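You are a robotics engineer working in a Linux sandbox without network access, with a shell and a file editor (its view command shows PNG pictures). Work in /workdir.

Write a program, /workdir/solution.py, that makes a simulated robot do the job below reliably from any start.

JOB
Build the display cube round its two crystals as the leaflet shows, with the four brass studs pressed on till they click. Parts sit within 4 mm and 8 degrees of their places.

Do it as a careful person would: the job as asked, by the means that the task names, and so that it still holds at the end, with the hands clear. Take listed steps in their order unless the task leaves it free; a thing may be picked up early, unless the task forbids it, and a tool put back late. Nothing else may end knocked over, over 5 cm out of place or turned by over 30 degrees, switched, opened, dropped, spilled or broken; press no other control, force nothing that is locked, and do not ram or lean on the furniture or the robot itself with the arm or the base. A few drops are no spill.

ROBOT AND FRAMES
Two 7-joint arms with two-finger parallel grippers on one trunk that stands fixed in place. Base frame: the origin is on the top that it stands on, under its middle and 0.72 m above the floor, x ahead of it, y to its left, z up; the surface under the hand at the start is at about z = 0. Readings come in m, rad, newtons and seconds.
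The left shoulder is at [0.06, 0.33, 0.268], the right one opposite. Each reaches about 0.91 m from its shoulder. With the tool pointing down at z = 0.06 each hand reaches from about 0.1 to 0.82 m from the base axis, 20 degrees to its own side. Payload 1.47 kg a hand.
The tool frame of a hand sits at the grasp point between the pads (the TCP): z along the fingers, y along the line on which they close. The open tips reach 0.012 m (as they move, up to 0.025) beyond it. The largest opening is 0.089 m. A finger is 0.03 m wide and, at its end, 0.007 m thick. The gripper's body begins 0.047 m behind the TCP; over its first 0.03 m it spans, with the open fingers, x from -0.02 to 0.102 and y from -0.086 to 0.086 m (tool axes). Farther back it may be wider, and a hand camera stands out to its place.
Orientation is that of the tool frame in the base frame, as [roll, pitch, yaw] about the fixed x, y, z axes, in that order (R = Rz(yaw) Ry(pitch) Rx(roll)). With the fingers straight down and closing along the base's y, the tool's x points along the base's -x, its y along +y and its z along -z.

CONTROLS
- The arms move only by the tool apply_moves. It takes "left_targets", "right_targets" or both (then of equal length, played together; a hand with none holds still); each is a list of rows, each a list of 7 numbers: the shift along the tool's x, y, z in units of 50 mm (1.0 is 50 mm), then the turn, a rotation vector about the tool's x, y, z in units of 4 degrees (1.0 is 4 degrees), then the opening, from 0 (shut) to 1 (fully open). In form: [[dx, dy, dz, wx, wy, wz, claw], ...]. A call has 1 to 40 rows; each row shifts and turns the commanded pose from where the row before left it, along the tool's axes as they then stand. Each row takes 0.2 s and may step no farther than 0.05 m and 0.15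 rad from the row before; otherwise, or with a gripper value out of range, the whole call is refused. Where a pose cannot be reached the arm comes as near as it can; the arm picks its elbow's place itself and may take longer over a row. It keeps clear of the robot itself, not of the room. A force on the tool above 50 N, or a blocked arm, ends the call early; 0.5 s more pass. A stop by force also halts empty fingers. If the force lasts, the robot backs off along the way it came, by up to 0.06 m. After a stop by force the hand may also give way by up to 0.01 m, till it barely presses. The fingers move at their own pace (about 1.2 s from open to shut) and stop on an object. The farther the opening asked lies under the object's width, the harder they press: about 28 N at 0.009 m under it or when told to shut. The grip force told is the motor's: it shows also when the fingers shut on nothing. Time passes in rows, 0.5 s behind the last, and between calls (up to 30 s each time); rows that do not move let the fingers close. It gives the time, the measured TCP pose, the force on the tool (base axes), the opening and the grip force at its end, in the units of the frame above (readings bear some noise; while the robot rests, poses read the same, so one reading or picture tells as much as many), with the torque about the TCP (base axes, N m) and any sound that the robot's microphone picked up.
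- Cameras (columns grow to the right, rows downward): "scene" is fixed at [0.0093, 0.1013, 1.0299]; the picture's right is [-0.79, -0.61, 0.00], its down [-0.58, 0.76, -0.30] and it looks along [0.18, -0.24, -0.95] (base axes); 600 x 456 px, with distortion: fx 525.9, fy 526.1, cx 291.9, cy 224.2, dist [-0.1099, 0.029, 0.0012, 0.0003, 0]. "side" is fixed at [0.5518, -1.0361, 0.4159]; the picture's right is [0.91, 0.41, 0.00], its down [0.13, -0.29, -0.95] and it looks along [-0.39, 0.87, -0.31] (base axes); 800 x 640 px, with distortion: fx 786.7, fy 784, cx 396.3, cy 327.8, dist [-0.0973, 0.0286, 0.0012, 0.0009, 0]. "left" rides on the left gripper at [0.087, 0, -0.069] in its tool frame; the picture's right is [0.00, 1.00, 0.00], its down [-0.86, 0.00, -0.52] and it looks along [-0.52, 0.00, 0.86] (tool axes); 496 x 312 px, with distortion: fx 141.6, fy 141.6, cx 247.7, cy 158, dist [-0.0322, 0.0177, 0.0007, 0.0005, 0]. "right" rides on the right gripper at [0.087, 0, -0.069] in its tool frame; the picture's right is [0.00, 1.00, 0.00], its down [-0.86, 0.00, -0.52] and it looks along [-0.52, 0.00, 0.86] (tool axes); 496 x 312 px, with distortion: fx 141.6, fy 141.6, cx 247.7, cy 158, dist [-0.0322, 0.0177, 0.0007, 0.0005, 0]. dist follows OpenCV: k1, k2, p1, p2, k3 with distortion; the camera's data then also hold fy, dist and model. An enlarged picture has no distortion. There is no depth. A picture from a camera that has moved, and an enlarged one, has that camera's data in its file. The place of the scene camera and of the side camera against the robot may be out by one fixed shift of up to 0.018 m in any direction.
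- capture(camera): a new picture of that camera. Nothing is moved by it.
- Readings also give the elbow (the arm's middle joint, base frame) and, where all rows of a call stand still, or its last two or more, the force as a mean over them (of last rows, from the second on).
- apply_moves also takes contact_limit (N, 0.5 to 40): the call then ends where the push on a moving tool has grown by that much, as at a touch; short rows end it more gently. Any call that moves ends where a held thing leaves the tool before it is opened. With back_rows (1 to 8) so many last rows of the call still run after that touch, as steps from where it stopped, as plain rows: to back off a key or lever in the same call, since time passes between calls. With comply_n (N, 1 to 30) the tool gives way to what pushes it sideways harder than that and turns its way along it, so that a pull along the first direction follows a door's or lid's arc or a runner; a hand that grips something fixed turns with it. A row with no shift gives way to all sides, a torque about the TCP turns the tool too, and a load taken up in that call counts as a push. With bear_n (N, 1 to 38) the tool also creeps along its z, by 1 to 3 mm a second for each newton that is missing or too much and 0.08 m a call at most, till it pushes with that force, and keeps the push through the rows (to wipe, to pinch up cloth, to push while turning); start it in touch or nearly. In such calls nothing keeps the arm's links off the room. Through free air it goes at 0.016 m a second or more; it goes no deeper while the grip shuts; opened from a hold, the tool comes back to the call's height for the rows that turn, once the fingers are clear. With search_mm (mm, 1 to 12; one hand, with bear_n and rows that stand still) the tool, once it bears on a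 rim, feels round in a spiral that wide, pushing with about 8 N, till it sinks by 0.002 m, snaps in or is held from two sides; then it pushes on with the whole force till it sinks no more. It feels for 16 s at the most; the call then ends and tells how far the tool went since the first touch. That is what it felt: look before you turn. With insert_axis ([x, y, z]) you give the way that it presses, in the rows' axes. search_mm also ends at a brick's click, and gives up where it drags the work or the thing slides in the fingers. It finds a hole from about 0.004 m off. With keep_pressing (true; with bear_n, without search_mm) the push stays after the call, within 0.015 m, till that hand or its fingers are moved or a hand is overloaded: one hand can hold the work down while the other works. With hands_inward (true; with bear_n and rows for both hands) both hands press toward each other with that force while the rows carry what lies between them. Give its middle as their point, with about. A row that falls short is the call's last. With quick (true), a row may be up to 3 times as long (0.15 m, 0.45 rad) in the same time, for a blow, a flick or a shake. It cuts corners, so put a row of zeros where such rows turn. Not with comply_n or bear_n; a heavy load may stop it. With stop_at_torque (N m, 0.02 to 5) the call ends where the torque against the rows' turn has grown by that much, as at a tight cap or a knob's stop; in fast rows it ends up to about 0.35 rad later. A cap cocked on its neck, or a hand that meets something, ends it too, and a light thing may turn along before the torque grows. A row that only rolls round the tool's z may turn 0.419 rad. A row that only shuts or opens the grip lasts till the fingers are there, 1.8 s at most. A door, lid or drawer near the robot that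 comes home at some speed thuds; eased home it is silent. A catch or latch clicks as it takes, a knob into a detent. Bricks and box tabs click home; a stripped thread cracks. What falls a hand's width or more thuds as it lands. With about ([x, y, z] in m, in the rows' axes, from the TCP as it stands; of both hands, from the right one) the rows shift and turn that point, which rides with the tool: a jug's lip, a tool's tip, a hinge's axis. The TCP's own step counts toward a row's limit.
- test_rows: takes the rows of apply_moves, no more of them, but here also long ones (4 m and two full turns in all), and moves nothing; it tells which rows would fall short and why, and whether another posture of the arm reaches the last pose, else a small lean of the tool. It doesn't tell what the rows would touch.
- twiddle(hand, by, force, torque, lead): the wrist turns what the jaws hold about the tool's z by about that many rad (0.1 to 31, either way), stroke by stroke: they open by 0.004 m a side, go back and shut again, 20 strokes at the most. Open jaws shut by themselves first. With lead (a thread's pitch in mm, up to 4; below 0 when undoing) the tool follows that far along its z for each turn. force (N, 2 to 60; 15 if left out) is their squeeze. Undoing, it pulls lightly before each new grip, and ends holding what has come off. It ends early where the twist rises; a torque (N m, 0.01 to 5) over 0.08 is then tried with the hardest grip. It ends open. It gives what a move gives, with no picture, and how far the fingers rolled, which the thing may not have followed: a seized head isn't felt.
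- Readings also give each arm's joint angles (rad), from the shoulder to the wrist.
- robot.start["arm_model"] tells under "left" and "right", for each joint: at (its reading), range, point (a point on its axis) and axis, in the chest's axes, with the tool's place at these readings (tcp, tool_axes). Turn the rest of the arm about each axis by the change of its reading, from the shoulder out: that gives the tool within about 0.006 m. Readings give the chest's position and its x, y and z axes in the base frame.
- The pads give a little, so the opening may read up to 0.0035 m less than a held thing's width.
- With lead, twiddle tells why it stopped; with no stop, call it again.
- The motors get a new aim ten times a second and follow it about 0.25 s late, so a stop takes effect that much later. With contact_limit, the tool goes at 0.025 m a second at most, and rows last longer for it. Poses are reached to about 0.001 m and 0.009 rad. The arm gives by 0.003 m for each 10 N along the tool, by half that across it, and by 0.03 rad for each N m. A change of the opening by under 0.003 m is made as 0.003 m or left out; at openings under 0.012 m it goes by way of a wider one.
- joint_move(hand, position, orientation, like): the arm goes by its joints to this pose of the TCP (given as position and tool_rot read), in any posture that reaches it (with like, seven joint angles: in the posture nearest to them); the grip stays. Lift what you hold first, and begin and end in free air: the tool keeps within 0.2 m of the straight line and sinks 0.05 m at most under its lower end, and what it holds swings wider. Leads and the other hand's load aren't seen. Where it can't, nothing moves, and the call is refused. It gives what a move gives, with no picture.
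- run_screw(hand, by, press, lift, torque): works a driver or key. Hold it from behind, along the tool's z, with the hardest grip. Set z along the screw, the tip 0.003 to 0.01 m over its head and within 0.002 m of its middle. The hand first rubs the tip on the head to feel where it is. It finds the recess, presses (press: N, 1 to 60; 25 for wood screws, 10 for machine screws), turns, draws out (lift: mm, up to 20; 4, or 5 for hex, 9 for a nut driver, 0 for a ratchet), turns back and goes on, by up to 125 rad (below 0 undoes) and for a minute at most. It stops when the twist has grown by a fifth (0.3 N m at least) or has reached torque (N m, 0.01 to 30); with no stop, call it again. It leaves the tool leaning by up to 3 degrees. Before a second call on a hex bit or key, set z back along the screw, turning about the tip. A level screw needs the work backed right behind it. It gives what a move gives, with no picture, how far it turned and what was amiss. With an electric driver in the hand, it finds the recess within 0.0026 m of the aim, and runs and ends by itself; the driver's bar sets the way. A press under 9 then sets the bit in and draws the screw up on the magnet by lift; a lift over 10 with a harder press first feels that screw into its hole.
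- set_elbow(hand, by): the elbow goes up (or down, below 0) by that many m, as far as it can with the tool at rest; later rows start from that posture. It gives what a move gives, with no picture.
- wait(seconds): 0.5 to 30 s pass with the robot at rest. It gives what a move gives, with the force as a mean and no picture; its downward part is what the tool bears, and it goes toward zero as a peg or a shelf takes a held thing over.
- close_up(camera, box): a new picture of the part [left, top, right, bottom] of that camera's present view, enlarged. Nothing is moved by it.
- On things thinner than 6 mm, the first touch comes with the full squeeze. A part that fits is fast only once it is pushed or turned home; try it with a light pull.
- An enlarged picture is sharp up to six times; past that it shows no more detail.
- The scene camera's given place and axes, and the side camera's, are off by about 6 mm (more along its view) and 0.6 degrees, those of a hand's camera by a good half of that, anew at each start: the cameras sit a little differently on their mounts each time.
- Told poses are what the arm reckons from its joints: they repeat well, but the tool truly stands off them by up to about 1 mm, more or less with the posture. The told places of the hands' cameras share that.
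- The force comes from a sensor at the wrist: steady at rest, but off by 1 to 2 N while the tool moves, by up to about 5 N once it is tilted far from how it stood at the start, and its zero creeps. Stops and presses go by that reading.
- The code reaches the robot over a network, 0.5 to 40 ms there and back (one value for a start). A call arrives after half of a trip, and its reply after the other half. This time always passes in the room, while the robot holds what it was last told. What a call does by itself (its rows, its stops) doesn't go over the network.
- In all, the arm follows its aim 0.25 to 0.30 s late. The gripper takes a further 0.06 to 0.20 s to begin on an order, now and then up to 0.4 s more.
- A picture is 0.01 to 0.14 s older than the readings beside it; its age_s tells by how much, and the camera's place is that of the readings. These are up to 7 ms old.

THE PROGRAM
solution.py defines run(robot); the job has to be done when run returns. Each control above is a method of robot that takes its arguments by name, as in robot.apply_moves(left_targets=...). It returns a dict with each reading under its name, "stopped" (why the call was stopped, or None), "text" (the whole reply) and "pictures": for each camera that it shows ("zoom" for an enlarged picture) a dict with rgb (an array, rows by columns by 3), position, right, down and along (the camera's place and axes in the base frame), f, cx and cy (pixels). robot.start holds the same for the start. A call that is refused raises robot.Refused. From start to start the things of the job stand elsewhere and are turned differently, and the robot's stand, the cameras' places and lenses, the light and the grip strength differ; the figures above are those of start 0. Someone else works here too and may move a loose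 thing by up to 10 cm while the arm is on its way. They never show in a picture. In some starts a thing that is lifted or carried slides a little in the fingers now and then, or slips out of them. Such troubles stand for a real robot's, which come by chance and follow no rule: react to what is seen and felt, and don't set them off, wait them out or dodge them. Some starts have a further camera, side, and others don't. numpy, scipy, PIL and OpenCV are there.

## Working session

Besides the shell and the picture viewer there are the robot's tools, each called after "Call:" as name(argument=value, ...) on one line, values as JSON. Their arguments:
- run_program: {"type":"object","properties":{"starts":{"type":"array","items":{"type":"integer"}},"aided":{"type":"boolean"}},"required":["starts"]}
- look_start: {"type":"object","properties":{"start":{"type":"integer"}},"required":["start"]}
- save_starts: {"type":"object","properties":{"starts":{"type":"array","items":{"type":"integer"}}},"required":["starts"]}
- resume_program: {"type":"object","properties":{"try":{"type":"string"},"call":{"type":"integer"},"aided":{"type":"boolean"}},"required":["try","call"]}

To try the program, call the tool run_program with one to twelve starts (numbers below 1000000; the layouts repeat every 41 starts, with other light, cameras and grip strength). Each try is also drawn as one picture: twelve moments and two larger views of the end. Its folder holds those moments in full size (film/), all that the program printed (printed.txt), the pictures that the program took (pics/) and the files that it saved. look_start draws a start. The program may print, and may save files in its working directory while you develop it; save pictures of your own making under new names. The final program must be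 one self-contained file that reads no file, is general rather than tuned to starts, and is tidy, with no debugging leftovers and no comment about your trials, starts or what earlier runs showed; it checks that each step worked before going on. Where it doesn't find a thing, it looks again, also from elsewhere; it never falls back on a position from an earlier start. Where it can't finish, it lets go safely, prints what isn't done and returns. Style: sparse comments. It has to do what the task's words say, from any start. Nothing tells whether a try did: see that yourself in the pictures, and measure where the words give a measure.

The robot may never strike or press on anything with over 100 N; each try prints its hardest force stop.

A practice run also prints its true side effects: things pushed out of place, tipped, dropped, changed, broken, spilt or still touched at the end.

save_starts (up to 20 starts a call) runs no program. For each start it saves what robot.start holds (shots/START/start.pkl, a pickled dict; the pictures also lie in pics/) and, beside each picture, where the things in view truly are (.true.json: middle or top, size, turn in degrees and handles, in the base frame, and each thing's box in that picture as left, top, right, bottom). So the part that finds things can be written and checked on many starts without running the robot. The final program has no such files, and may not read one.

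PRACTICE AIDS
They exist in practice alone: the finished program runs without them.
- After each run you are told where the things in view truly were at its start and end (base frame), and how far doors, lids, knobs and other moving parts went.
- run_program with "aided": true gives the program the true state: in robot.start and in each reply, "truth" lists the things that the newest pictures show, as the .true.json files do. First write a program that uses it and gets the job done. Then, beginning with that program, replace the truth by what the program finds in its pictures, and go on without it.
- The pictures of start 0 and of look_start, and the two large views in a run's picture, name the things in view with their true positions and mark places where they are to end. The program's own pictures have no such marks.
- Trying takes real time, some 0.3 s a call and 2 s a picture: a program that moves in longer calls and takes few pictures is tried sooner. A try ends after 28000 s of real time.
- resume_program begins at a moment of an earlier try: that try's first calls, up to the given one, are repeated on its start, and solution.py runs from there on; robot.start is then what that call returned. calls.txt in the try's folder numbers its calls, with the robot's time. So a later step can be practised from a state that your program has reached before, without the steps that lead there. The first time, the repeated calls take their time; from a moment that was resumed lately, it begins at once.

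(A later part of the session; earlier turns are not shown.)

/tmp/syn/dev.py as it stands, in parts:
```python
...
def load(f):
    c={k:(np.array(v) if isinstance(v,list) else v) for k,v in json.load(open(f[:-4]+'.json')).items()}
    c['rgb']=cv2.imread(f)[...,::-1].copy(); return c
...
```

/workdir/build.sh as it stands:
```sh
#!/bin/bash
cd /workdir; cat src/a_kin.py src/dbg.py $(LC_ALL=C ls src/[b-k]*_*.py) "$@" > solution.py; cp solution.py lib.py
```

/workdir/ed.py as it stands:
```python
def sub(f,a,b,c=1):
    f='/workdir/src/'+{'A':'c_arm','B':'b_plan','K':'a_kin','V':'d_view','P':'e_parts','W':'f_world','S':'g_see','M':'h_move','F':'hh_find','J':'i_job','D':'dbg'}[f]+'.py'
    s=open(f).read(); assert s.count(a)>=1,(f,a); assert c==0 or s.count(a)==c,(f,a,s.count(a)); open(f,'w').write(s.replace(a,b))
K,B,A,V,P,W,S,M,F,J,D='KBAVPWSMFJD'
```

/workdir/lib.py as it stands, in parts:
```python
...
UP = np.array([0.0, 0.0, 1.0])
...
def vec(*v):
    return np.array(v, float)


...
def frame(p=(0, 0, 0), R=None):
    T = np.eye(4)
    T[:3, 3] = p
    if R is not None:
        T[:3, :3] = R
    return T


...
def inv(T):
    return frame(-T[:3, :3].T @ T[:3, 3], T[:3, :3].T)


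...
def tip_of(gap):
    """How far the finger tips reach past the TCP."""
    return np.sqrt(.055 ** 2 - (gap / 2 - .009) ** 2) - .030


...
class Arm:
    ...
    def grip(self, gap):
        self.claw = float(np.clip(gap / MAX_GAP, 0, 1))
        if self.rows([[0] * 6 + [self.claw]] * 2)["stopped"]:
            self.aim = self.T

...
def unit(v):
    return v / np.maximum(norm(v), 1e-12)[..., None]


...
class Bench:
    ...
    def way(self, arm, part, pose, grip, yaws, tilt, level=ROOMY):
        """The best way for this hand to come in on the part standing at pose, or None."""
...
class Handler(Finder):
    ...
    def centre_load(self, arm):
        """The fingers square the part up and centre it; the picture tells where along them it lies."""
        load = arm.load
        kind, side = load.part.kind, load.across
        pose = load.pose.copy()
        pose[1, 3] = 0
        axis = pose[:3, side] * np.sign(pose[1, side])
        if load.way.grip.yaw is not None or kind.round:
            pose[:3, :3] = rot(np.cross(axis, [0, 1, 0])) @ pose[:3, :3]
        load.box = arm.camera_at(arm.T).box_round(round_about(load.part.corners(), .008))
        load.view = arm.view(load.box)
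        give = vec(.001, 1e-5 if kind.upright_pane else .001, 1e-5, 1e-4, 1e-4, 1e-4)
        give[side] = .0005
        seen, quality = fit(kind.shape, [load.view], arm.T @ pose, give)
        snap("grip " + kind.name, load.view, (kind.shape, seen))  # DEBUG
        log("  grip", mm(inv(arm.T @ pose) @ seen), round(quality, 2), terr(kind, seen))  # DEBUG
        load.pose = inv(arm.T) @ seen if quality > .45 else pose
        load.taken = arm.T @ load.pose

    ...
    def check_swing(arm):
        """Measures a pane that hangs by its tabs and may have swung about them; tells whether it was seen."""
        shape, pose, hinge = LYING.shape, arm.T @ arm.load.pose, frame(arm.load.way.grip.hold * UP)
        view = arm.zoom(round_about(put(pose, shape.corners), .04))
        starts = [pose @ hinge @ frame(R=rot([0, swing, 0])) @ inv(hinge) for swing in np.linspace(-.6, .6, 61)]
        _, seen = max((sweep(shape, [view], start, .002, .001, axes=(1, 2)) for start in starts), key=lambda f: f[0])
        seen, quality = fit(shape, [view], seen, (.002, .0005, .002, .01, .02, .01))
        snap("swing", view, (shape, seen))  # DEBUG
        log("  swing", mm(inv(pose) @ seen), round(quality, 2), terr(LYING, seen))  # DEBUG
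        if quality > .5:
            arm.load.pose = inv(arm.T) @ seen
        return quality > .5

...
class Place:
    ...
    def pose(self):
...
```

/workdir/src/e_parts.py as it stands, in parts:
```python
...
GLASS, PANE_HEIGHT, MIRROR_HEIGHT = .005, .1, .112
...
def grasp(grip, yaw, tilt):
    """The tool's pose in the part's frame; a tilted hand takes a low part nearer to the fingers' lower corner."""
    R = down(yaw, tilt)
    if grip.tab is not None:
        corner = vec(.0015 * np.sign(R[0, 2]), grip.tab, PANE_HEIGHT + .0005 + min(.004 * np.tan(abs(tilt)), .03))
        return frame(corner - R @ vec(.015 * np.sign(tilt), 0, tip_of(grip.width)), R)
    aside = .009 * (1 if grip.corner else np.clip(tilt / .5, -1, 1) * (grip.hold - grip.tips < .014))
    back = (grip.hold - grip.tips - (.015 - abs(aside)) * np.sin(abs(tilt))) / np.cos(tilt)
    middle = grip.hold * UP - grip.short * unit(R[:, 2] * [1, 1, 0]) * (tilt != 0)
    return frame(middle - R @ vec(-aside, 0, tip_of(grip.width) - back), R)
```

```bash
cd /workdir && cat src/hh_find.py src/c_arm.py
```

```text
# ---------------------------------------------------------------- looking round

BIG, PANES, SMALL = (PLINTH, RACK, TOP), (MIRROR, SIDE), (TALL, SQUAT, STUD, CLIP)


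class Finder(Mover):
    tours = -1

    def look(self, view, table=None):
        return Look(view, self.blinds(view), table)

    def first_look(self):
        """Finds the leaflet, which marks out the work place."""
        looks = [self.look(View(self.robot.start["pictures"][a.name], a)) for a in self.arms]
        looks.append(self.look(View(self.robot.start["pictures"]["scene"])))
        ahead = norm((GRID[..., :2] - [.3, 0]) / [.4, .8]) < 1
        plinth = scan(PLINTH, looks, ahead, 1)[0][1]
        found = [sweep(SHEET.shape, [look.view for look in looks], pose, (.1, .03), .01, np.radians(range(-8, 9, 2)))
                 for _, pose in scan(SHEET, looks, ahead & (norm(GRID - plinth[:3, 3]) < .6), 3)]
        self.parts.append(Part(SHEET, max(found, key=lambda f: f[0])[1]))

    def in_view(self, view, cells, posture=None):
        """Which of these places on the table the camera shows well."""
        eye = view.T[:3, 3]
        seen = view.inside(view.pixels(cells), 8) & (norm(cells - eye) < 1.6 * eye[2])
        seen &= in_sight(view, cells, self.blinds(view, posture) + [0, 0, 0, .012])
        for part in self.parts:
            if part.kind.height > .06 and not self.holder(part):
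                seen &= ~part.kind.shape.bulk.hides(put(inv(part.pose), cells), put(inv(part.pose), eye))
        return seen

    def next_outlook(self, cells, wanted, used):
        """The arm and posture whose camera shows most of what is wanted, from a place not used yet."""
        sheet, best = self.the(SHEET).pose @ flat(*vec(.045, .04) * [0, 1, -1][self.tours % 3]), (0.0, None, None)
        for arm in self.arms:
            spots = [put(sheet, [x, y, .38]) for x in np.arange(-.3, .5, .13) for y in (-.24, -.36, -.48, -.6)]
            spots = [p for p in spots if .18 < norm(p[:2] - arm.kin.shoulder[:2]) < .56
                     and all(norm(p - eye) > .05 for eye in used)]
            turns = [down(yaw_of(sheet) + k * np.pi / 2, .8) for k in range(4)]
            goals = [frame(p - R @ arm.eye[:3, 3], R) for p in spots for R in turns]
            tried = set()
            for i, q, cost in self.space(arm, .02).postures(goals, arm.q):
                if i not in tried:
                    tried.add(i)
                    gain = wanted @ self.in_view(arm.camera_at(goals[i]), cells, q) / (1.5 + cost)
                    best = max(best, (gain, arm, q), key=lambda b: b[0])
        return best[1:]

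    def look_round(self, near=None):
        """Pictures of the work place from one outlook after another: the whole view and its enlarged parts."""
        x, y = np.meshgrid(np.arange(-.42, .56, .025), np.arange(-.68, -.04, .025))
        cells = put(self.the(SHEET).pose, np.c_[x.ravel(), y.ravel(), np.full(x.size, .005)])
        cells = cells[np.min([distance(b, cells) for b in self.stand + self.the(SHEET).blocks()], 0) > 0]
        wanted, used = np.where(cells[:, 0] > -.02, 1.0, .2), []
        if near is not None:
            wanted *= np.where(norm(cells[:, :2] - near[:2]) < .14, 1, .03)
        for arm in self.arms:
            self.rise(arm)
        self.tours += 1
        for _ in range(9):
            arm, posture = self.next_outlook(cells, wanted, used)
            if arm is None:
                return
            used.append(put(arm.kin.fk(posture), arm.eye[:3, 3]))
            try:
                self.travel(arm, posture)
            except NoWay:
                continue
            whole = self.look(arm.view())
            seen = self.in_view(whole.view, cells)
            uv, size, tiles = whole.view.pixels(cells), whole.view.size * .36, []
            least = .02 * (wanted @ seen)
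            for corner in np.stack(np.meshgrid(*[[0, .32, .64]] * 2), -1).reshape(-1, 2) * whole.view.size:
                inside = seen & ((uv > corner + 2) & (uv < corner + size - 2)).all(1)
                if wanted @ inside > least:
                    tiles.append(self.look(arm.view([*map(float, corner), *map(float, corner + size)]), whole.table))
            around = whole.view.pixels(round_about(np.vstack([cells, cells + .03 * UP]), .015))
            wanted[seen] *= np.where(whole.view.inside(around).reshape(8, -1).all(0), .15, .7)[seen]
            log("outlook", arm.name, mm(whole.view.T), len(tiles), (wanted > .5).sum(), arm.reply["time"])  # DEBUG
            yield whole, tiles

    def work_zone(self, points):
        x, y, _ = np.moveaxis(put(inv(self.the(SHEET).pose), points), -1, 0)
        return (x > -.5) & (x < .58) & (y > -.75) & (y < .06) & (points[..., 0] > -.09)

    def spot_big(self, kind, whole, tiles):
        views = [tile.view for tile in tiles]
        turns = [a + b for a in (-6, -3, 0, 3, 6) for b in range(0, 360, {PLINTH: 180, RACK: 90, TOP: 360}[kind])]
        last = [(.5, p.pose) for p in self.lost if p.kind is kind]
        for score, pose in scan(kind, [whole], self.work_zone(GRID), 2) + last:
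            if score > .25:
                seen = align(kind, views, pose, .036, .004, turns)
                yield seen._replace(merit=seen.merit * np.sqrt(score))

    def spot_panes(self, rack, tiles):
        """The panes that stand in the slots of a rack at this pose."""
        for kind, slot in zip((MIRROR, SIDE, SIDE), SLOTS):
            seen = align(kind, [tile.view for tile in tiles], rack @ slot, .01, .002, (-2, 0, 2))
            if seen.merit > .2:
                yield seen._replace(pose=rack @ slot)

    def spot_small(self, tile):
        view = tile.view
        bare = view.open & (tile.fine(self.work_zone(tile.ground)) > .5)
        for part in self.parts:
            if part.placed or part.kind.base not in SMALL:
                bare &= ~silhouette(view, part.kind.shape.bodies, part.pose, .003)
        for kind, blob, middle in tile.blobs(bare):
            at = view.on_level(middle, .55 * kind.height)[0]
            seen = align(kind, [view], flat(*at[:2]), .008, .001, [0] if kind.round else range(0, 180, 10))
            shape = silhouette(view, kind.shape.solids, seen.pose)
            if shape.any() and bare[shape].mean() > .75 and blob[shape].mean() > .22:
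                yield seen._replace(merit=seen.merit * shape[blob].mean() ** 2)

    def spot_fallen(self, kind, tile):
        """Where this kind may lie, any way up: on the table or on one of the big parts."""
        view = tile.view
        for under in [None] + [p for p in self.parts if p.kind in BIG and not self.holder(p)]:
            if under is None:
                z, bare = 0.0, tile.fine(self.work_zone(tile.ground)) > .5
                covers = [(p.kind.shape.bodies, p.pose) for p in self.parts]
            else:
                z = under.at[2] + SURFACE[under.kind]
                layer = brick(*under.kind.body[0][:2], 0, .015)
                bare = silhouette(view, [layer], moved(under.pose, SURFACE[under.kind] * UP))
                covers = [([s for s in p.kind.shape.solids if s.rings[..., 2].max() > SURFACE.get(p.kind, 0)], p.pose)
                          for p in self.parts]
            for solids, pose in covers:
                bare &= ~silhouette(view, solids, pose, .002)
            bare &= view.open
            for tint, blob, middle in tile.blobs(bare, z) if bare.sum() > 400 else ():
                if tint is kind or {tint, kind} == {STUD, SQUAT}:
                    for form in kind.forms:
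                        at = view.on_level(middle, z + form.height / 2)[0]
                        seen = align(form, [view], flat(*at[:2], 0, z), .008, .002)
                        shape = silhouette(view, form.shape.solids, seen.pose)
                        yield seen._replace(merit=seen.merit * shape[blob].mean() * min(4 * blob[shape].mean(), 1))

    def screens(self, without=None):
        return [(s, p.pose) for p in self.parts if p.placed and p is not without for s in p.kind.shape.solids] + [
            (s, a.T @ a.load.pose) for a in self.arms if a.load and a.load.part is not without
            for s in a.load.part.kind.shape.solids]

    def close_views(self, kind, pose):
        """Enlarged pictures, from two sides, of where such a part may be."""
        points = round_about(put(pose, kind.shape.corners), .025)
        at, back = points.mean(0), .075 + max(kind.radius, kind.height / 2)
        goals = [frame(at - R @ vec(0, 0, back + rise), R) for rise in (0, .05, .11, .17)
                 for tilt in (.1, .45, -.2) for R in [down(yaw, tilt) for yaw in self.yaws(None)]]
        views, screens = [], self.screens()
        for arm in sorted(self.builders, key=lambda a: norm(a.T[:3, 3] - at)):
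            eyes = np.array([put(goal, arm.eye[:3, 3]) for goal in goals])
            usable = np.array([not any(s.hides(put(inv(T), [at]), put(inv(T), eye)) for s, T in screens)
                               for eye in eyes])
            space = Space(arm, self.obstacles(), MAX_GAP, margin=.012, other=self.resting(arm.other))
            while len(views) < 2:
                for view in views:
                    usable &= norm(unit(eyes - at) - unit(view.T[:3, 3] - at)) > .55
                found = [(cost + .012 * i, q) for i, q, cost in space.postures(goals, arm.q) if usable[i]]
                if not found:
                    break
                self.send(arm, min(found, key=lambda f: f[0])[1])
                views.append(arm.zoom(points))
        return views

    def examine(self, kind, pose):
        """Looks closely for a part that rests near pose, any way up; tells whether it is there."""
        views, screens = self.close_views(kind, pose), self.screens()
        if not views:
            return False
        if kind is TOP:
            found = [align(TOP, views, moved(pose, rise * UP), .03, .003, range(-20, 21, 2), screens)
                     for rise in (0, .007, .014)]
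            start, give = max(found, key=lambda s: s.merit).pose, (.004, .004, .004, .08, .08, .04)
            pose, quality = fit(TOP.shape, views, start, give, (.006, .004, .002, .001), screens)
            found = [Sighting(quality - .2, TOP, pose)]
        else:
            found = [align_in_each(form, views, pose, None if kind in SMALL else [0], screens) for form in kind.forms]
        merit, form, pose = max(found, key=lambda s: s.merit * (1 if s.kind.lean else .75))
        log("  examine", kind.name, [(round(np.degrees(s.kind.lean)), round(float(s.merit), 2)) for s in found], mm(pose), terr(form, pose))  # DEBUG
        [snap("examine " + kind.name, view, (form.shape, pose)) for view in views]  # DEBUG
        there = merit > .3 and all(norm(pose[:3, 3] - p.at) > .012 for p in self.every(kind))
        self.parts += [Part(form, pose)] * int(there)
        return there

    def search(self, kind, outlooks):
        """Examines each spot where the pictures may show such a small part, till none is missing."""
        tried = [p.at for p in self.parts if p.kind.base in SMALL]
        for _, tiles in outlooks:
            keep("look_%d" % max(a.reply["time"] for a in self.arms), [_, *tiles])  # DEBUG
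            guesses = [guess for tile in tiles for guess in self.spot_fallen(kind, tile)]
            for merit, _, pose in sorted(guesses, key=lambda s: -s.merit):
                if merit > .2 and all(norm(pose[:3, 3] - at) > .016 for at in tried):
                    log("  guess", round(merit, 2), round(np.degrees(_.lean)), mm(pose), terr(_, pose))  # DEBUG
                    tried.append(pose[:3, 3])
                    if self.examine(kind, pose) and not self.missing([kind]):
                        return

    def without_glass(self, view):
        """Shuts the leaflet and the panes that are accounted for out of a picture."""
        for part in self.parts:
            if part.kind.base in (*PANES, TOP, SHEET):
                view.open &= ~silhouette(view, part.kind.shape.bodies, part.pose, .003)
        return view

    def search_lying(self, view, near):
        """Examines the spot where this picture may show a fallen side pane."""
        score, pose = seek_lying([self.without_glass(view)], near, .2, self.rng)
        log("  guess lying", round(score, 2), mm(pose))  # DEBUG
        views = [self.without_glass(v) for v in self.close_views(LYING, pose)] if score > .65 else []
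        if views:
            _, pose = seek_lying(views, put(pose, PANE_HEIGHT / 2 * UP), .03, self.rng)
            pose, quality = fit(LYING.shape, views, pose, [.004] * 3 + [.06] * 3, (.005, .003, .002, .001))
            log("  examine lying", round(_, 2), round(quality, 2), mm(pose), terr(LYING, pose), put(pose, LYING.shape.corners)[:, 2].min().round(4))  # DEBUG
            [snap("examine lying", v, (LYING.shape, pose)) for v in views]  # DEBUG
            self.parts += [Part(LYING, pose)] * int(quality > .5 and lean_of(pose) > .12)

    def missing(self, kinds):
        return [kind for kind in kinds if len(self.every(kind)) < kind.count]

    def adopt(self, sightings, least):
        """Takes the best sightings for parts, as long as they are short of the kit and stand free."""
        for merit, kind, pose in sorted(sightings, key=lambda s: -s.merit):
            log("   seen", kind.name, round(merit, 2), mm(pose)) if merit > .12 and self.lost and kind is self.lost[0].kind else 0  # DEBUG
            rivals = [p for p in self.parts if (p.kind.base in SMALL) == (kind in SMALL)]
            gaps = [.04 if kind not in SMALL else .028 if p.kind is kind else .018 for p in rivals]
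            free = all(norm(pose[:3, 3] - p.at) > gap for p, gap in zip(rivals, gaps))
            if merit > least and free and self.missing([kind]):
                self.parts.append(Part(kind, pose))

    def renew_rack(self, outlooks):
        """Finds the rack together with the panes that are still in it."""
        out = sum(p.placed or p.kind is LYING or bool(self.holder(p)) for p in self.parts if p.kind.base in PANES)
        found = []
        for whole, tiles in outlooks:
            for rack in self.spot_big(RACK, whole, tiles):
                panes = list(self.spot_panes(rack.pose, tiles))
                found += [(rack.merit + sum(p.merit for p in panes), [rack, *panes])] * (len(panes) + out == len(SLOTS))
        if found:
            self.parts = [p for p in self.parts if p.placed or self.holder(p) or p.kind not in (RACK, *PANES)]
            self.parts += [Part(s.kind, s.pose) for s in max(found, key=lambda f: f[0])[1]]

    def recognise(self, outlooks, fresh):
        """Adds the missing parts that these pictures show."""
        self.adopt([s for kind in self.missing((PLINTH, TOP)) for o in fresh for s in self.spot_big(kind, *o)], .18)
        if self.missing(PANES):
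            self.renew_rack(fresh)
        if self.missing(SMALL) and not self.missing(BIG):
            self.adopt([s for _, tiles in outlooks for tile in tiles for s in self.spot_small(tile)], .28)

    def survey(self, kinds, tour, outlooks):
        """Goes on with the tour, keeping its pictures; tells whether all parts of these kinds are then found."""
        while self.missing(kinds) and (outlook := next(tour, None)):
            outlooks.append(outlook)
            keep("look_%d" % self.arms[0].other.reply["time"] + "_%d" % self.arms[0].reply["time"], [outlook[0], *outlook[1]]) if self.lost or len(outlooks) > 4 else 0  # DEBUG
            self.recognise(outlooks, [outlook])
            if self.lost and self.missing([SIDE]):
                self.search_lying(outlook[0].view, self.lost[0].at)
        return not self.missing(kinds)

    def review(self, outlooks):
        """Goes through the pictures again, now that the cameras' mounts are known."""
        sheet, known = self.the(SHEET), self.parts
        views = [tile.view for _, tiles in outlooks for tile in tiles]
        pose, quality = fit(SHEET.shape, views, sheet.pose, (.01, .01, 1e-5, 1e-5, 1e-5, .02), (.015, .01, .006))
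        log("leaflet", mm(sheet.pose), mm(pose), quality)  # DEBUG
        sheet.pose = pose if quality > .5 else sheet.pose
        self.parts = [sheet, self.the(PLINTH)]
        self.recognise(outlooks, outlooks)
        if self.missing(BIG + PANES):
            self.parts = [p for p in known if p.kind not in SMALL]
            self.recognise(outlooks, [])

    def look_for(self, kind, near=None):
        for near in (near, near, None):
            if kind in SMALL:
                self.search(kind, self.look_round(near))
            else:
                self.survey([kind], self.look_round(near), [])
            if not self.missing([kind]):
                return
        raise Trouble(f"can't find the {kind.name}")

    def find_again(self, hints):
        """Finds the first of the lost parts, trying these poses before looking round."""
        part, kind = self.lost[0], self.lost[0].kind.base
        self.parts = [p for p in self.parts if p is not part]
        for arm in self.arms:
            self.rise(arm)
        if not any(self.examine(kind, pose) for pose in hints):
            self.look_for(kind, part.at)
        if kind is PLINTH:
            found = self.the(PLINTH)
            self.parts[self.parts.index(found)] = part
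            self.shift(part, found.pose)
        del self.lost[0]

    def prepare(self):
        self.first_look()
        for _ in range(4):
            self.parts, self.builders = [self.the(SHEET)], []
            tour, outlooks = self.look_round(), []
            if not self.survey(BIG + PANES, tour, outlooks):
                continue
            log("surveyed", *[p.kind.name[:2] + terr(p.kind, p.pose)[:-3] for p in self.parts])  # DEBUG
            try:
                for arm in self.arms:
                    self.calibrate(arm)
            except (Lost, NoWay):
                log("LOST", __import__("sys").exc_info()[1])  # DEBUG
                continue
            self.review(outlooks)
            self.survey(SMALL, tour, outlooks)
            for kind in self.missing(SMALL):
                self.search(kind, outlooks)
            log("reviewed", *[p.kind.name[:2] + terr(p.kind, p.pose)[:-3] for p in self.parts])  # DEBUG
            return
        raise Trouble("the plinth, the rack and the panes can't all be made out")


JOINT_STIFFNESS = 950.0
TOOL_GIVE = vec(.00015, .00015, .0003)


class Arm:
    def __init__(self, robot, name):
        self.robot, self.name = robot, name
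        self.kin = Kinematics(name, robot.start)
        self.other = self.stand = self.guard = self.load = None
        self.mount, self.bias = np.zeros(6), np.zeros(3)
        self.shunned, self.barred, self.heard = [], [], ""  # postures and grips that have failed
        self.read(robot.start)
        self.aim = self.T
        self.claw = self.gap / MAX_GAP
        self.lens = robot.start["pictures"][name]
        self.eye = inv(self.T) @ View(self.lens).T

    def read(self, reply):
        def get(key):
            return np.array(reply[f"{self.name}_{key}"], float)

        self.T = frame(get("position") - self.bias, Rotation.from_euler("xyz", get("tool_rot")).as_matrix())
        self.q, self.force, self.gap = get("joint angles"), get("force"), float(get("finger_gap"))
        self.torque, self.reply = get("ft_torque"), reply
        return self.listen(reply)

    def listen(self, reply):
        self.heard += "".join(line for line in reply["text"].lower().splitlines() if line.startswith("heard"))
        [log("   ", line) for line in reply["text"].splitlines() if line.startswith("heard")]  # DEBUG
        return reply

    def allows(self, poses):
        """Which of these poses of the tool are unlike the ones that have failed."""
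        allowed = np.ones(len(poses), bool)
        for T in self.barred:
            allowed &= (norm((poses - T)[:, :3, 3]) > .012) | (norm(rotvec(poses[:, :3, :3] @ T[:3, :3].T)) > .22)
        return allowed

    def twist_about(self, point):
        return self.torque + np.cross(self.T[:3, 3] - point, self.force)

    def stands(self, posture):
        return norm(np.diff(self.kin.balls([self.q, posture])[0][:, LINK > 2], axis=0)).max() < .05

    def body(self, q=None):
        """The arm and its gripper as balls: x, y, z, radius."""
        centres, T = self.kin.balls(self.q if q is None else q)
        grip = hand_balls(self.gap)
        return np.vstack([np.c_[centres[0], LINK_BALLS[:, 4]],
                          np.c_[put(T[0], grip[:, :3]), grip[:, 3]][grip[:, 3] > .008]])

    def rows(self, rows, **options):
        return self.read(self.robot.apply_moves(**{self.name + "_targets": rows}, **options))

    def steer(self, goal, step, rest=0, **options):
        start = self.aim
        n = int(max(norm(goal[:3, 3] - start[:3, 3]) / step, norm(turn_between(start, goal)) / .1)) + 1
        n = min(n, 40 - rest)
        poses = [between(start, goal, k / n) for k in range(n + 1)] + [goal] * rest
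        rows = [[*((inv(a) @ b)[:3, 3] / .05), *(turn_between(a, b) / np.radians(4)), self.claw]
                for a, b in zip(poses, poses[1:])]
        self.aim = self.unloaded(self.T, self.force) if self.rows(rows, **options)["stopped"] else goal

    def glide(self, goal, step=.02, **options):
        """A straight move; tells whether it ran to its end."""
        self.steer(goal, step, **options)
        return self.arrived(goal)

    def settle(self, goal):
        """A short move in free air that makes good what it misses its goal by."""
        if self.glide(goal, step=.006) and norm((self.T - goal)[:2, 3]) < .0009:
            return
        self.aim = self.T
        self.glide(goal, step=.006)

    def arrived(self, goal):
        there = norm(self.T[:3, 3] - goal[:3, 3]) < .002 + .0004 * norm(self.force)
        there = there and norm(turn_between(self.T, goal)) < .03 and not self.reply["stopped"]
        self.aim = goal if there else self.T
        return there

    def swing(self, path, space):
        """Follows joint-space waypoints in pieces short enough to be nearly straight; tells whether it arrived."""
        for a, b in zip(path, path[1:]):
            for n in range(1, 12):
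                q = np.linspace(a, b, 2 * n + 1)
                p = self.kin.fk(q)[:, :3, 3]
                bulge = norm(p[1::2] - (p[:-1:2] + p[2::2]) / 2).max()
                if bulge < .025 and (np.abs(b - a) < n * vec(1, 1, 1, 1, 1, 1, 2.2)).all():
                    break
            if not all(self.take_posture(posture, space) for posture in q[2::2]):
                return False
        return True

    def take_posture(self, posture, space, halvings=2):
        goal = self.kin.fk(posture)
        try:
            self.read(self.robot.joint_move(
                hand=self.name, position=goal[:3, 3].tolist(), like=posture.tolist(),
                orientation=Rotation.from_matrix(goal[:3, :3]).as_euler("xyz").tolist()))
        except self.robot.Refused:
            log("REFUSED", __import__("sys").exc_info()[1], self.q, posture)  # DEBUG
            if space.slide(self.q, goal) is None:
                halves = ((self.q + posture) / 2, posture)
                return halvings > 0 and all(self.take_posture(q, space, halvings - 1) for q in halves)
            self.glide(moved(goal, -self.bias))
        log("SWING OFF", self.reply["stopped"], posture, self.q) if not (self.arrived(moved(goal, -self.bias)) and self.stands(posture)) else 0  # DEBUG
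        return self.arrived(moved(goal, -self.bias)) and self.stands(posture)

    def grip(self, gap):
        self.claw = float(np.clip(gap / MAX_GAP, 0, 1))
        if self.rows([[0] * 6 + [self.claw]] * 2)["stopped"]:
            self.aim = self.T

    def unloaded(self, T, force):
        """The aim at which the springy arm stands at T while it bears this force."""
        poses = self.kin.fk(self.q + np.vstack([np.zeros(7), 1e-4 * np.eye(7)]))
        J = np.hstack([poses[1:, :3, 3] - poses[0, :3, 3], rotvec(poses[1:, :3, :3] @ poses[0, :3, :3].T)]) / 1e-4
        give = J.T @ J[:, :3] @ force / JOINT_STIFFNESS
        give[:3] += T[:3, :3] @ (TOOL_GIVE * (force @ T[:3, :3]))
        return frame(T[:3, 3] - give[:3], rot(-give[3:]) @ T[:3, :3])

    def press(self, pose, force):
        """Bears straight down with about this force, over pose and at the height that the hand has reached."""
        self.steer(self.unloaded(moved(pose, (self.T[2, 3] - pose[2, 3]) * UP), force * UP), .002, 2)

    def bear_down(self, pose, force, unburdened):
        """Presses till the hand sinks no farther, and gives way a little to what pushes it sideways."""
        aside = np.zeros(3)
        for _ in range(32):
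            height = self.T[2, 3]
            self.press(moved(pose, aside), force)
            push, borne = (self.force - unburdened) * [1, 1, 0], (self.force - unburdened)[2]
            log("    bear", np.round((self.T[:3, 3] - pose[:3, 3]) * 1e3, 1), np.round(self.force - unburdened, 1))  # DEBUG
            if norm(push) > 1 and norm(aside) < .002:
                aside += min(.0003 * norm(push), .0007) * unit(push)
            elif height - self.T[2, 3] < .0005 and borne > force / 2:
                break
        return moved(pose, aside)

    def feel_in(self, force):
        self.rows([[0] * 6 + [self.claw]] * 8, bear_n=force, insert_axis=(-self.T[2, :3]).tolist(), search_mm=3)
        self.aim = self.unloaded(self.T, self.force)

    def wipe(self, goal, force):
        """Presses down, and goes on pressing on the way to goal."""
        self.steer(goal, .003, bear_n=force, insert_axis=(-self.T[2, :3]).tolist())
        self.aim = self.unloaded(self.T, self.force)

    def holding(self):
        return -.004 < self.gap - self.load.way.grip.width < .003 and self.gap > .0015

    def view(self, box=None):
        if box is None:
            return View(self.listen(self.robot.capture(camera=self.name))["pictures"][self.name], self)
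        return View(self.listen(self.robot.close_up(camera=self.name, box=box))["pictures"]["zoom"], self)

    def camera_at(self, T):
        """What the camera would see with the tool at T, without a picture."""
        view = View(self.lens, self)
        view.told, view.tool = T @ self.eye, T
        return view

    def zoom(self, points):
        """An enlarged picture that holds all the points."""
        return self.view(self.camera_at(self.T).box_round(points))
```

```bash
cd /workdir && cat > /tmp/e1.py <<'EOF'
from ed import *
sub(J, "        pose[1, 3] = 0\n", "        pose[1, 3] = inv(load.way.tool)[1, 3]\n")
sub(J, "(.002, .0005, .002, .01, .02, .01))", "(.002, .001, .002, .02, .02, .02))")
sub(P, """        corner = vec(.0015 * np.sign(R[0, 2]), grip.tab, PANE_HEIGHT + .0005 + min(.004 * np.tan(abs(tilt)), .03))
        return frame(corner - R @ vec(.015 * np.sign(tilt), 0, tip_of(grip.width)), R)
""", """        corner = .0015 * unit(R[:, 2] * [1, 1, 0]) + (PANE_HEIGHT + .0005 + min(.004 * np.tan(abs(tilt)), .03)) * UP
        return frame(corner - R @ vec(.015 * np.sign(tilt), grip.tab, tip_of(grip.width)), R)
""")
EOF
python3 /tmp/e1.py && ./build.sh && cat ly9.py && cat ly7.py | head -60; cat lg.sh ev.sh
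```

```text
from ly7 import *
b,p,T=case('035_start148',48); things=b.obstacles(p,-1); g=LYING.grips[1]
print([b.resting(a) for a in b.arms])
for t in (-1.2,-1.57,1.57):
  tools=np.array([p.pose@grasp(g,y,t) for y in (0,np.pi)]); k=np.argmin(tools[:,2,2]); print(t,mm(tools[k]))
  for a in b.arms:
    sp=Space(a,things,g.width+.009,margin=.0015,other=b.resting(a.other))
    def room(q,sp=sp):
        q=np.atleast_2d(q); links,T=sp.kin.balls(q); r=LINK_BALLS[:,4]; big=sp.hand[:,3]>.008
        moving=np.concatenate([links,sp.hand_points(T)[:,big]],1); size=np.r_[r,sp.hand[big,3]]; index=np.r_[LINK,np.full(big.sum(),7)]; arm=LINK>=2
        R=[sp.hand_room(T),links[:,arm,2].min(1)-.08,sp.apart(links[:,arm],r[arm]+.012,sp.things),sp.apart(links[:,arm],r[arm]+.008,sp.stand),(norm(moving[:,:,None]-sp.other[:,:3])-size[:,None]-sp.other[:,3]).min((1,2))-.028]
        for near,far in((LINK<=2,index>=5),(LINK==1,index==4),((LINK==3)|(LINK==4),index==7)):
            R.append((norm(links[:,near,None]-moving[:,None,far])-r[near,None]-size[far]).min((1,2))-.021)
        R=np.array(R).T
        for x,y in zip(q,R): print('    ',a.name,x.round(2),(y*1e3).round())
        return R.min(1)
    sp.room=room; sp.postures(tools[[k]],a.q)
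from ly3 import *
lib.log=lambda *a:0
CASES+=[('038_start148',48),('038_start53',51),('038_start3',44),('038_start3',48),('038_start3',52),('038_start9',49)]
TL=(.45,.6,.75,.9,1.05,1.2,1.4,1.57,1.75,1.95,2.15)
if __name__=='__main__':
  for run,n in CASES:
    b,p,T=case(run,n,run=='035_start3' and n==56); print(run,n,mm(p.pose)); t0=time.time()
    for g in LYING.grips:
        o=[]
        for sg in (-1,1):
          for a in b.arms:
            o.append('%s%s %s'%('-+'[sg>0],a.name[0],''.join('x' if b.way(a,p,p.pose,g,[0,np.pi],sg*t,1) else '.' for t in TL)))
        print('  %6.3f'%g.tab,*o)
#!/bin/bash
sed -E 's/: the force on the tool changed.*//; s/stopped in row ([0-9]+) \((left|right) hand\)/stop\1/; s/-0\.0\b/0/g; s/\b0\.0\b/0/g; s/ +/ /g; s/\[ /[/g' /workdir/runs/$1/log.txt | cut -c1-${W:-170}
#!/bin/bash
# events of a run
W=${W:-150} /workdir/lg.sh $1 | grep -E "INJECT|DROPPED|LOST|TROUBLE|TRUTH|examine|shove|stood|MISSED|felt|^pick.*(relay|[1-9][0-9]+ (left|right))|guess" | awk '{if ($0!=p) print; p=$0}'
```

```bash
cd /workdir && cat ly3.py; sed -n 1,200p src/a_kin.py | head -210; tail -5 src/f_world.py >/dev/null; ls runs | tail -30
```

```text
from off import *
import glob,re,pickle
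def case(run,n,second=False):
    s=int(run.split('start')[1]); b=bench(s%41,Job)
    for a in b.arms: a.q=b.resting(a)
    pl=places(b); v=sv(run,n); pose=v.poses[0]
    for k,T in pl[:3]:
        p=b.every(k)[0]; p.pose,p.placed=T,True
    sides=sorted(b.every(SIDE),key=lambda p:norm(p.at-pl[3][1][:3,3]))
    sides[0].kind,sides[0].pose=LYING,pose
    if second: sides[1].pose,sides[1].placed=pl[3][1],True
    return b,sides[0],pl[4 if second else 3][1]
CASES=[('035_start148',48),('035_start53',57),('035_start3',43),('035_start3',56),('035_start9',43)]
if __name__=='__main__':
  for run,n in CASES:
    b,p,T=case(run,n,True); print(run,mm(p.pose))
    for tilt in LYING.tilts:
        o=[]
        for a in b.arms:
            things=b.obstacles(p,-1); tools=np.array([p.pose@grasp(TABS,y,tilt) for y in (0,np.pi)])
            sp=Space(a,things,MAX_GAP,margin=.0015,other=b.resting(a.other)); k=np.argmin(tools[:,2,2])
            hr=sp.hand_room(tools)[k]
            pts=sp.hand_points(tools)[k]; d=np.array([distance(t,pts)-sp.hand[:,3] for t in things]); i,j=np.unravel_index(d.argmin(),d.shape)
            if not o: o.append('room %.1f ball %s %s thing %s floor %.1f'%(hr*1e3,j,(sp.hand[j]*1e3).round(),(things[i][1]*2e3).round(),(pts[:,2]-sp.hand[:,3]).min()*1e3))
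            o.append('%s post %d place %s'%(a.name[0],len(sp.postures(tools[[k]],a.q)),bool(b.way(a,p,T,TABS,[0,np.pi],tilt,TIGHT))))
        print('  %.2f'%tilt,*o)
"""Builds the display cube: crystals, mirror, side panes, clips, top pane, studs."""
from collections import namedtuple
from copy import copy
from itertools import product

import cv2
import numpy as np
from scipy.optimize import least_squares
from scipy.spatial.transform import Rotation

# ---------------------------------------------------------------- geometry

HANDS = ("left", "right")
UP = np.array([0.0, 0.0, 1.0])


class Trouble(Exception):
    """A step that could not be done as planned."""


class NoWay(Trouble):
    """An arm can't get to where it was sent."""


class Stuck(Trouble):
    """A part can't be put in its place as it is held."""


class OutOfReach(Trouble):
    def __init__(self, part):
        super().__init__(f"no hand can take the {part.kind.name}")
        self.part = part


class Lost(Trouble):
    """A thing is not where it was last seen."""

    def __init__(self, part):
        super().__init__(f"the {part.kind.name} is not where it was")
        self.part = part


def vec(*v):
    return np.array(v, float)


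def norm(v):
    return np.linalg.norm(v, axis=-1)


def rot(v):
    return Rotation.from_rotvec(v).as_matrix()


def rotvec(R):
    return Rotation.from_matrix(R).as_rotvec()


def rz(a):
    return rot([0, 0, a])


def wrap(a, period=2 * np.pi):
    return (a + period / 2) % period - period / 2


def frame(p=(0, 0, 0), R=None):
    T = np.eye(4)
    T[:3, 3] = p
    if R is not None:
        T[:3, :3] = R
    return T


def flat(x, y, yaw=0.0, z=0.0):
    return frame((x, y, z), rz(yaw))


def inv(T):
    return frame(-T[:3, :3].T @ T[:3, 3], T[:3, :3].T)


def put(T, points):
    return np.asarray(points, float) @ T[:3, :3].T + T[:3, 3]


def moved(T, d):
    return frame(T[:3, 3] + d, T[:3, :3])


def round_about(points, margin):
    return np.vstack([points + d for d in margin * np.vstack([np.eye(3)[:2], -np.eye(3)[:2]])])


def nudge(x):
    return frame(x[:3], rot(x[3:6]))


def yaw_of(T):
    return np.arctan2(T[1, 0], T[0, 0])


def lean_of(T):
    return np.arccos(np.clip(T[2, 2], -1, 1))


def down(yaw, tilt=0.0):
    """Fingers down, camera looking toward yaw; a tilt above 0 raises the camera and turns it downward."""
    return rz(yaw) @ np.diag([-1.0, 1.0, -1.0]) @ rot([0, tilt, 0])


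# ---------------------------------------------------------------- arm model

# The right arm with all joints at zero, from its shoulder; the left arm is its mirror image.
JOINT_AT = vec([0, 0, 0], [0, 0, 0], [0, 0, .293], [.0525, 0, .293], [-.025, 0, .6355], [-.025, 0, .6355],
               [-.101, 0, .7325])
TOOL_ZERO = frame((-.101, 0, .8823), np.diag([-1.0, -1.0, 1.0]))
LINK_BALLS = vec(  # link, x, y, z, radius
    [1, 0, 0, -.08, .049], [1, 0, -.005, 0, .055],
    [2, 0, .07, 0, .053], [2, 0, .07, .057, .051], [2, 0, .07, .115, .053], [2, 0, .01, .11, .05],
    [2, 0, 0, .17, .047],
    [3, .008, .005, .235, .047], [3, .05, .022, .293, .053],
    [4, .05, -.06, .293, .053], [4, .012, -.06, .337, .049], [4, -.022, -.06, .378, .052],
    [4, -.025, 0, .38, .048], [4, -.025, 0, .43, .045],
    [5, -.025, 0, .477, .046], [5, -.025, -.04, .525, .042], [5, -.025, -.055, .578, .04],
    [5, -.025, -.052, .635, .046],
    [6, -.025, .012, .635, .05], [6, -.065, .01, .635, .048], [6, -.101, 0, .632, .05],
    [6, -.101, 0, .69, .046], [6, -.158, 0, .62, .024])
LINK = LINK_BALLS[:, 0].astype(int)


class Kinematics:
    def __init__(self, hand, start):
        model = start["arm_model"][hand]
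        self.shoulder = np.round(vec(*model["point"][0]) + start["chest position"], 3)
        self.mirror = vec(1, -1 if hand == "left" else 1, 1)
        self.low, self.high = np.array(model["range"]).T
        self.low[1] = -1.06  # the upper arm doesn't lean far back

    def chain(self, q):
        """Turn and shift of every link for many postures, in the unmirrored shoulder frame."""
        n = len(q)
        R, t = np.tile(np.eye(3), (n, 1, 1)), np.zeros((n, 3))
        Rs, ts = [R], [t]
        cos, sin = np.cos(q), np.sin(q)
        for j in range(7):
            a, b = (2, 0) if j % 2 else (0, 1)
            new = R.copy()
            c, s = cos[:, j, None], sin[:, j, None]
            new[:, :, a] = c * R[:, :, a] + s * R[:, :, b]
            new[:, :, b] = c * R[:, :, b] - s * R[:, :, a]
            t = t + (R - new) @ JOINT_AT[j]
            R = new
            Rs.append(R)
            ts.append(t)
        return np.stack(Rs, 1), np.stack(ts, 1)

    def tools(self, R, t):
        m = self.mirror
        T = np.tile(np.eye(4), (len(R), 1, 1))
        T[:, :3, :3] = (R[:, 7] @ TOOL_ZERO[:3, :3]) * np.outer(m, m)
        T[:, :3, 3] = (R[:, 7] @ TOOL_ZERO[:3, 3] + t[:, 7]) * m + self.shoulder
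        return T

    def fk(self, q):
        T = self.tools(*self.chain(np.atleast_2d(q)))
        return T if np.ndim(q) > 1 else T[0]

    def balls(self, q):
        R, t = self.chain(np.atleast_2d(q))
        c = np.einsum("nkij,kj->nki", R[:, LINK], LINK_BALLS[:, 1:4]) + t[:, LINK]
        return c * self.mirror + self.shoulder, self.tools(R, t)

    def ik(self, goals, seeds, steps=40, slack=0.06):
        """Damped least squares from each seed to its goal; gives the postures and which arrived."""
        m = self.mirror
        q = np.array(seeds, float).reshape(-1, 7)
        goals = np.broadcast_to(goals, (len(q), 4, 4))
        gR = goals[:, :3, :3] * np.outer(m, m) @ TOOL_ZERO[:3, :3]
        gp = (goals[:, :3, 3] - self.shoulder) * m
        done = np.zeros(len(q), bool)
        for _ in range(steps):
            k = np.flatnonzero(~done)
            R, t = self.chain(q[k])
            p = R[:, 7] @ TOOL_ZERO[:3, 3] + t[:, 7]
            e = np.hstack([gp[k] - p, .3 * rotvec(gR[k] @ R[:, 7].transpose(0, 2, 1))])
            size = norm(e)
            done[k] = size < 5e-5
            if done.all():
                break
            axes = np.stack([R[:, j, :, 1 if j % 2 else 2] for j in range(7)], 1)
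            at = np.einsum("nkij,kj->nki", R[:, :7], JOINT_AT) + t[:, :7]
            J = np.concatenate([np.cross(axes, p[:, None] - at), .3 * axes], 2)
            pull = np.einsum("nji,ni->nj", J, e)
            J[((q[k] <= self.low + slack) & (pull < 0)) | ((q[k] >= self.high - slack) & (pull > 0))] = 0
            H = J.transpose(0, 2, 1) @ J + (1e-5 + .1 * size ** 2)[:, None, None] * np.eye(6)
            dq = (J @ np.linalg.solve(H, e[..., None]))[..., 0]
            dq *= np.minimum(1, .6 / (np.abs(dq).max(1) + 1e-9))[:, None]
            q[k] = np.clip(q[k] + dq, self.low + slack, self.high - slack)
        return q, done
034_start150
034_start151
034_start152
034_start153
034_start154
034_start155
034_start158
034_start159
035_start148
035_start3
035_start53
035_start9
036_start160
036_start161
036_start162
036_start164
036_start165
036_start166
036_start167
036_start168
036_start169
036_start170
037_start148
037_start3
037_start53
037_start9
038_start148
038_start3
038_start53
038_start9
```

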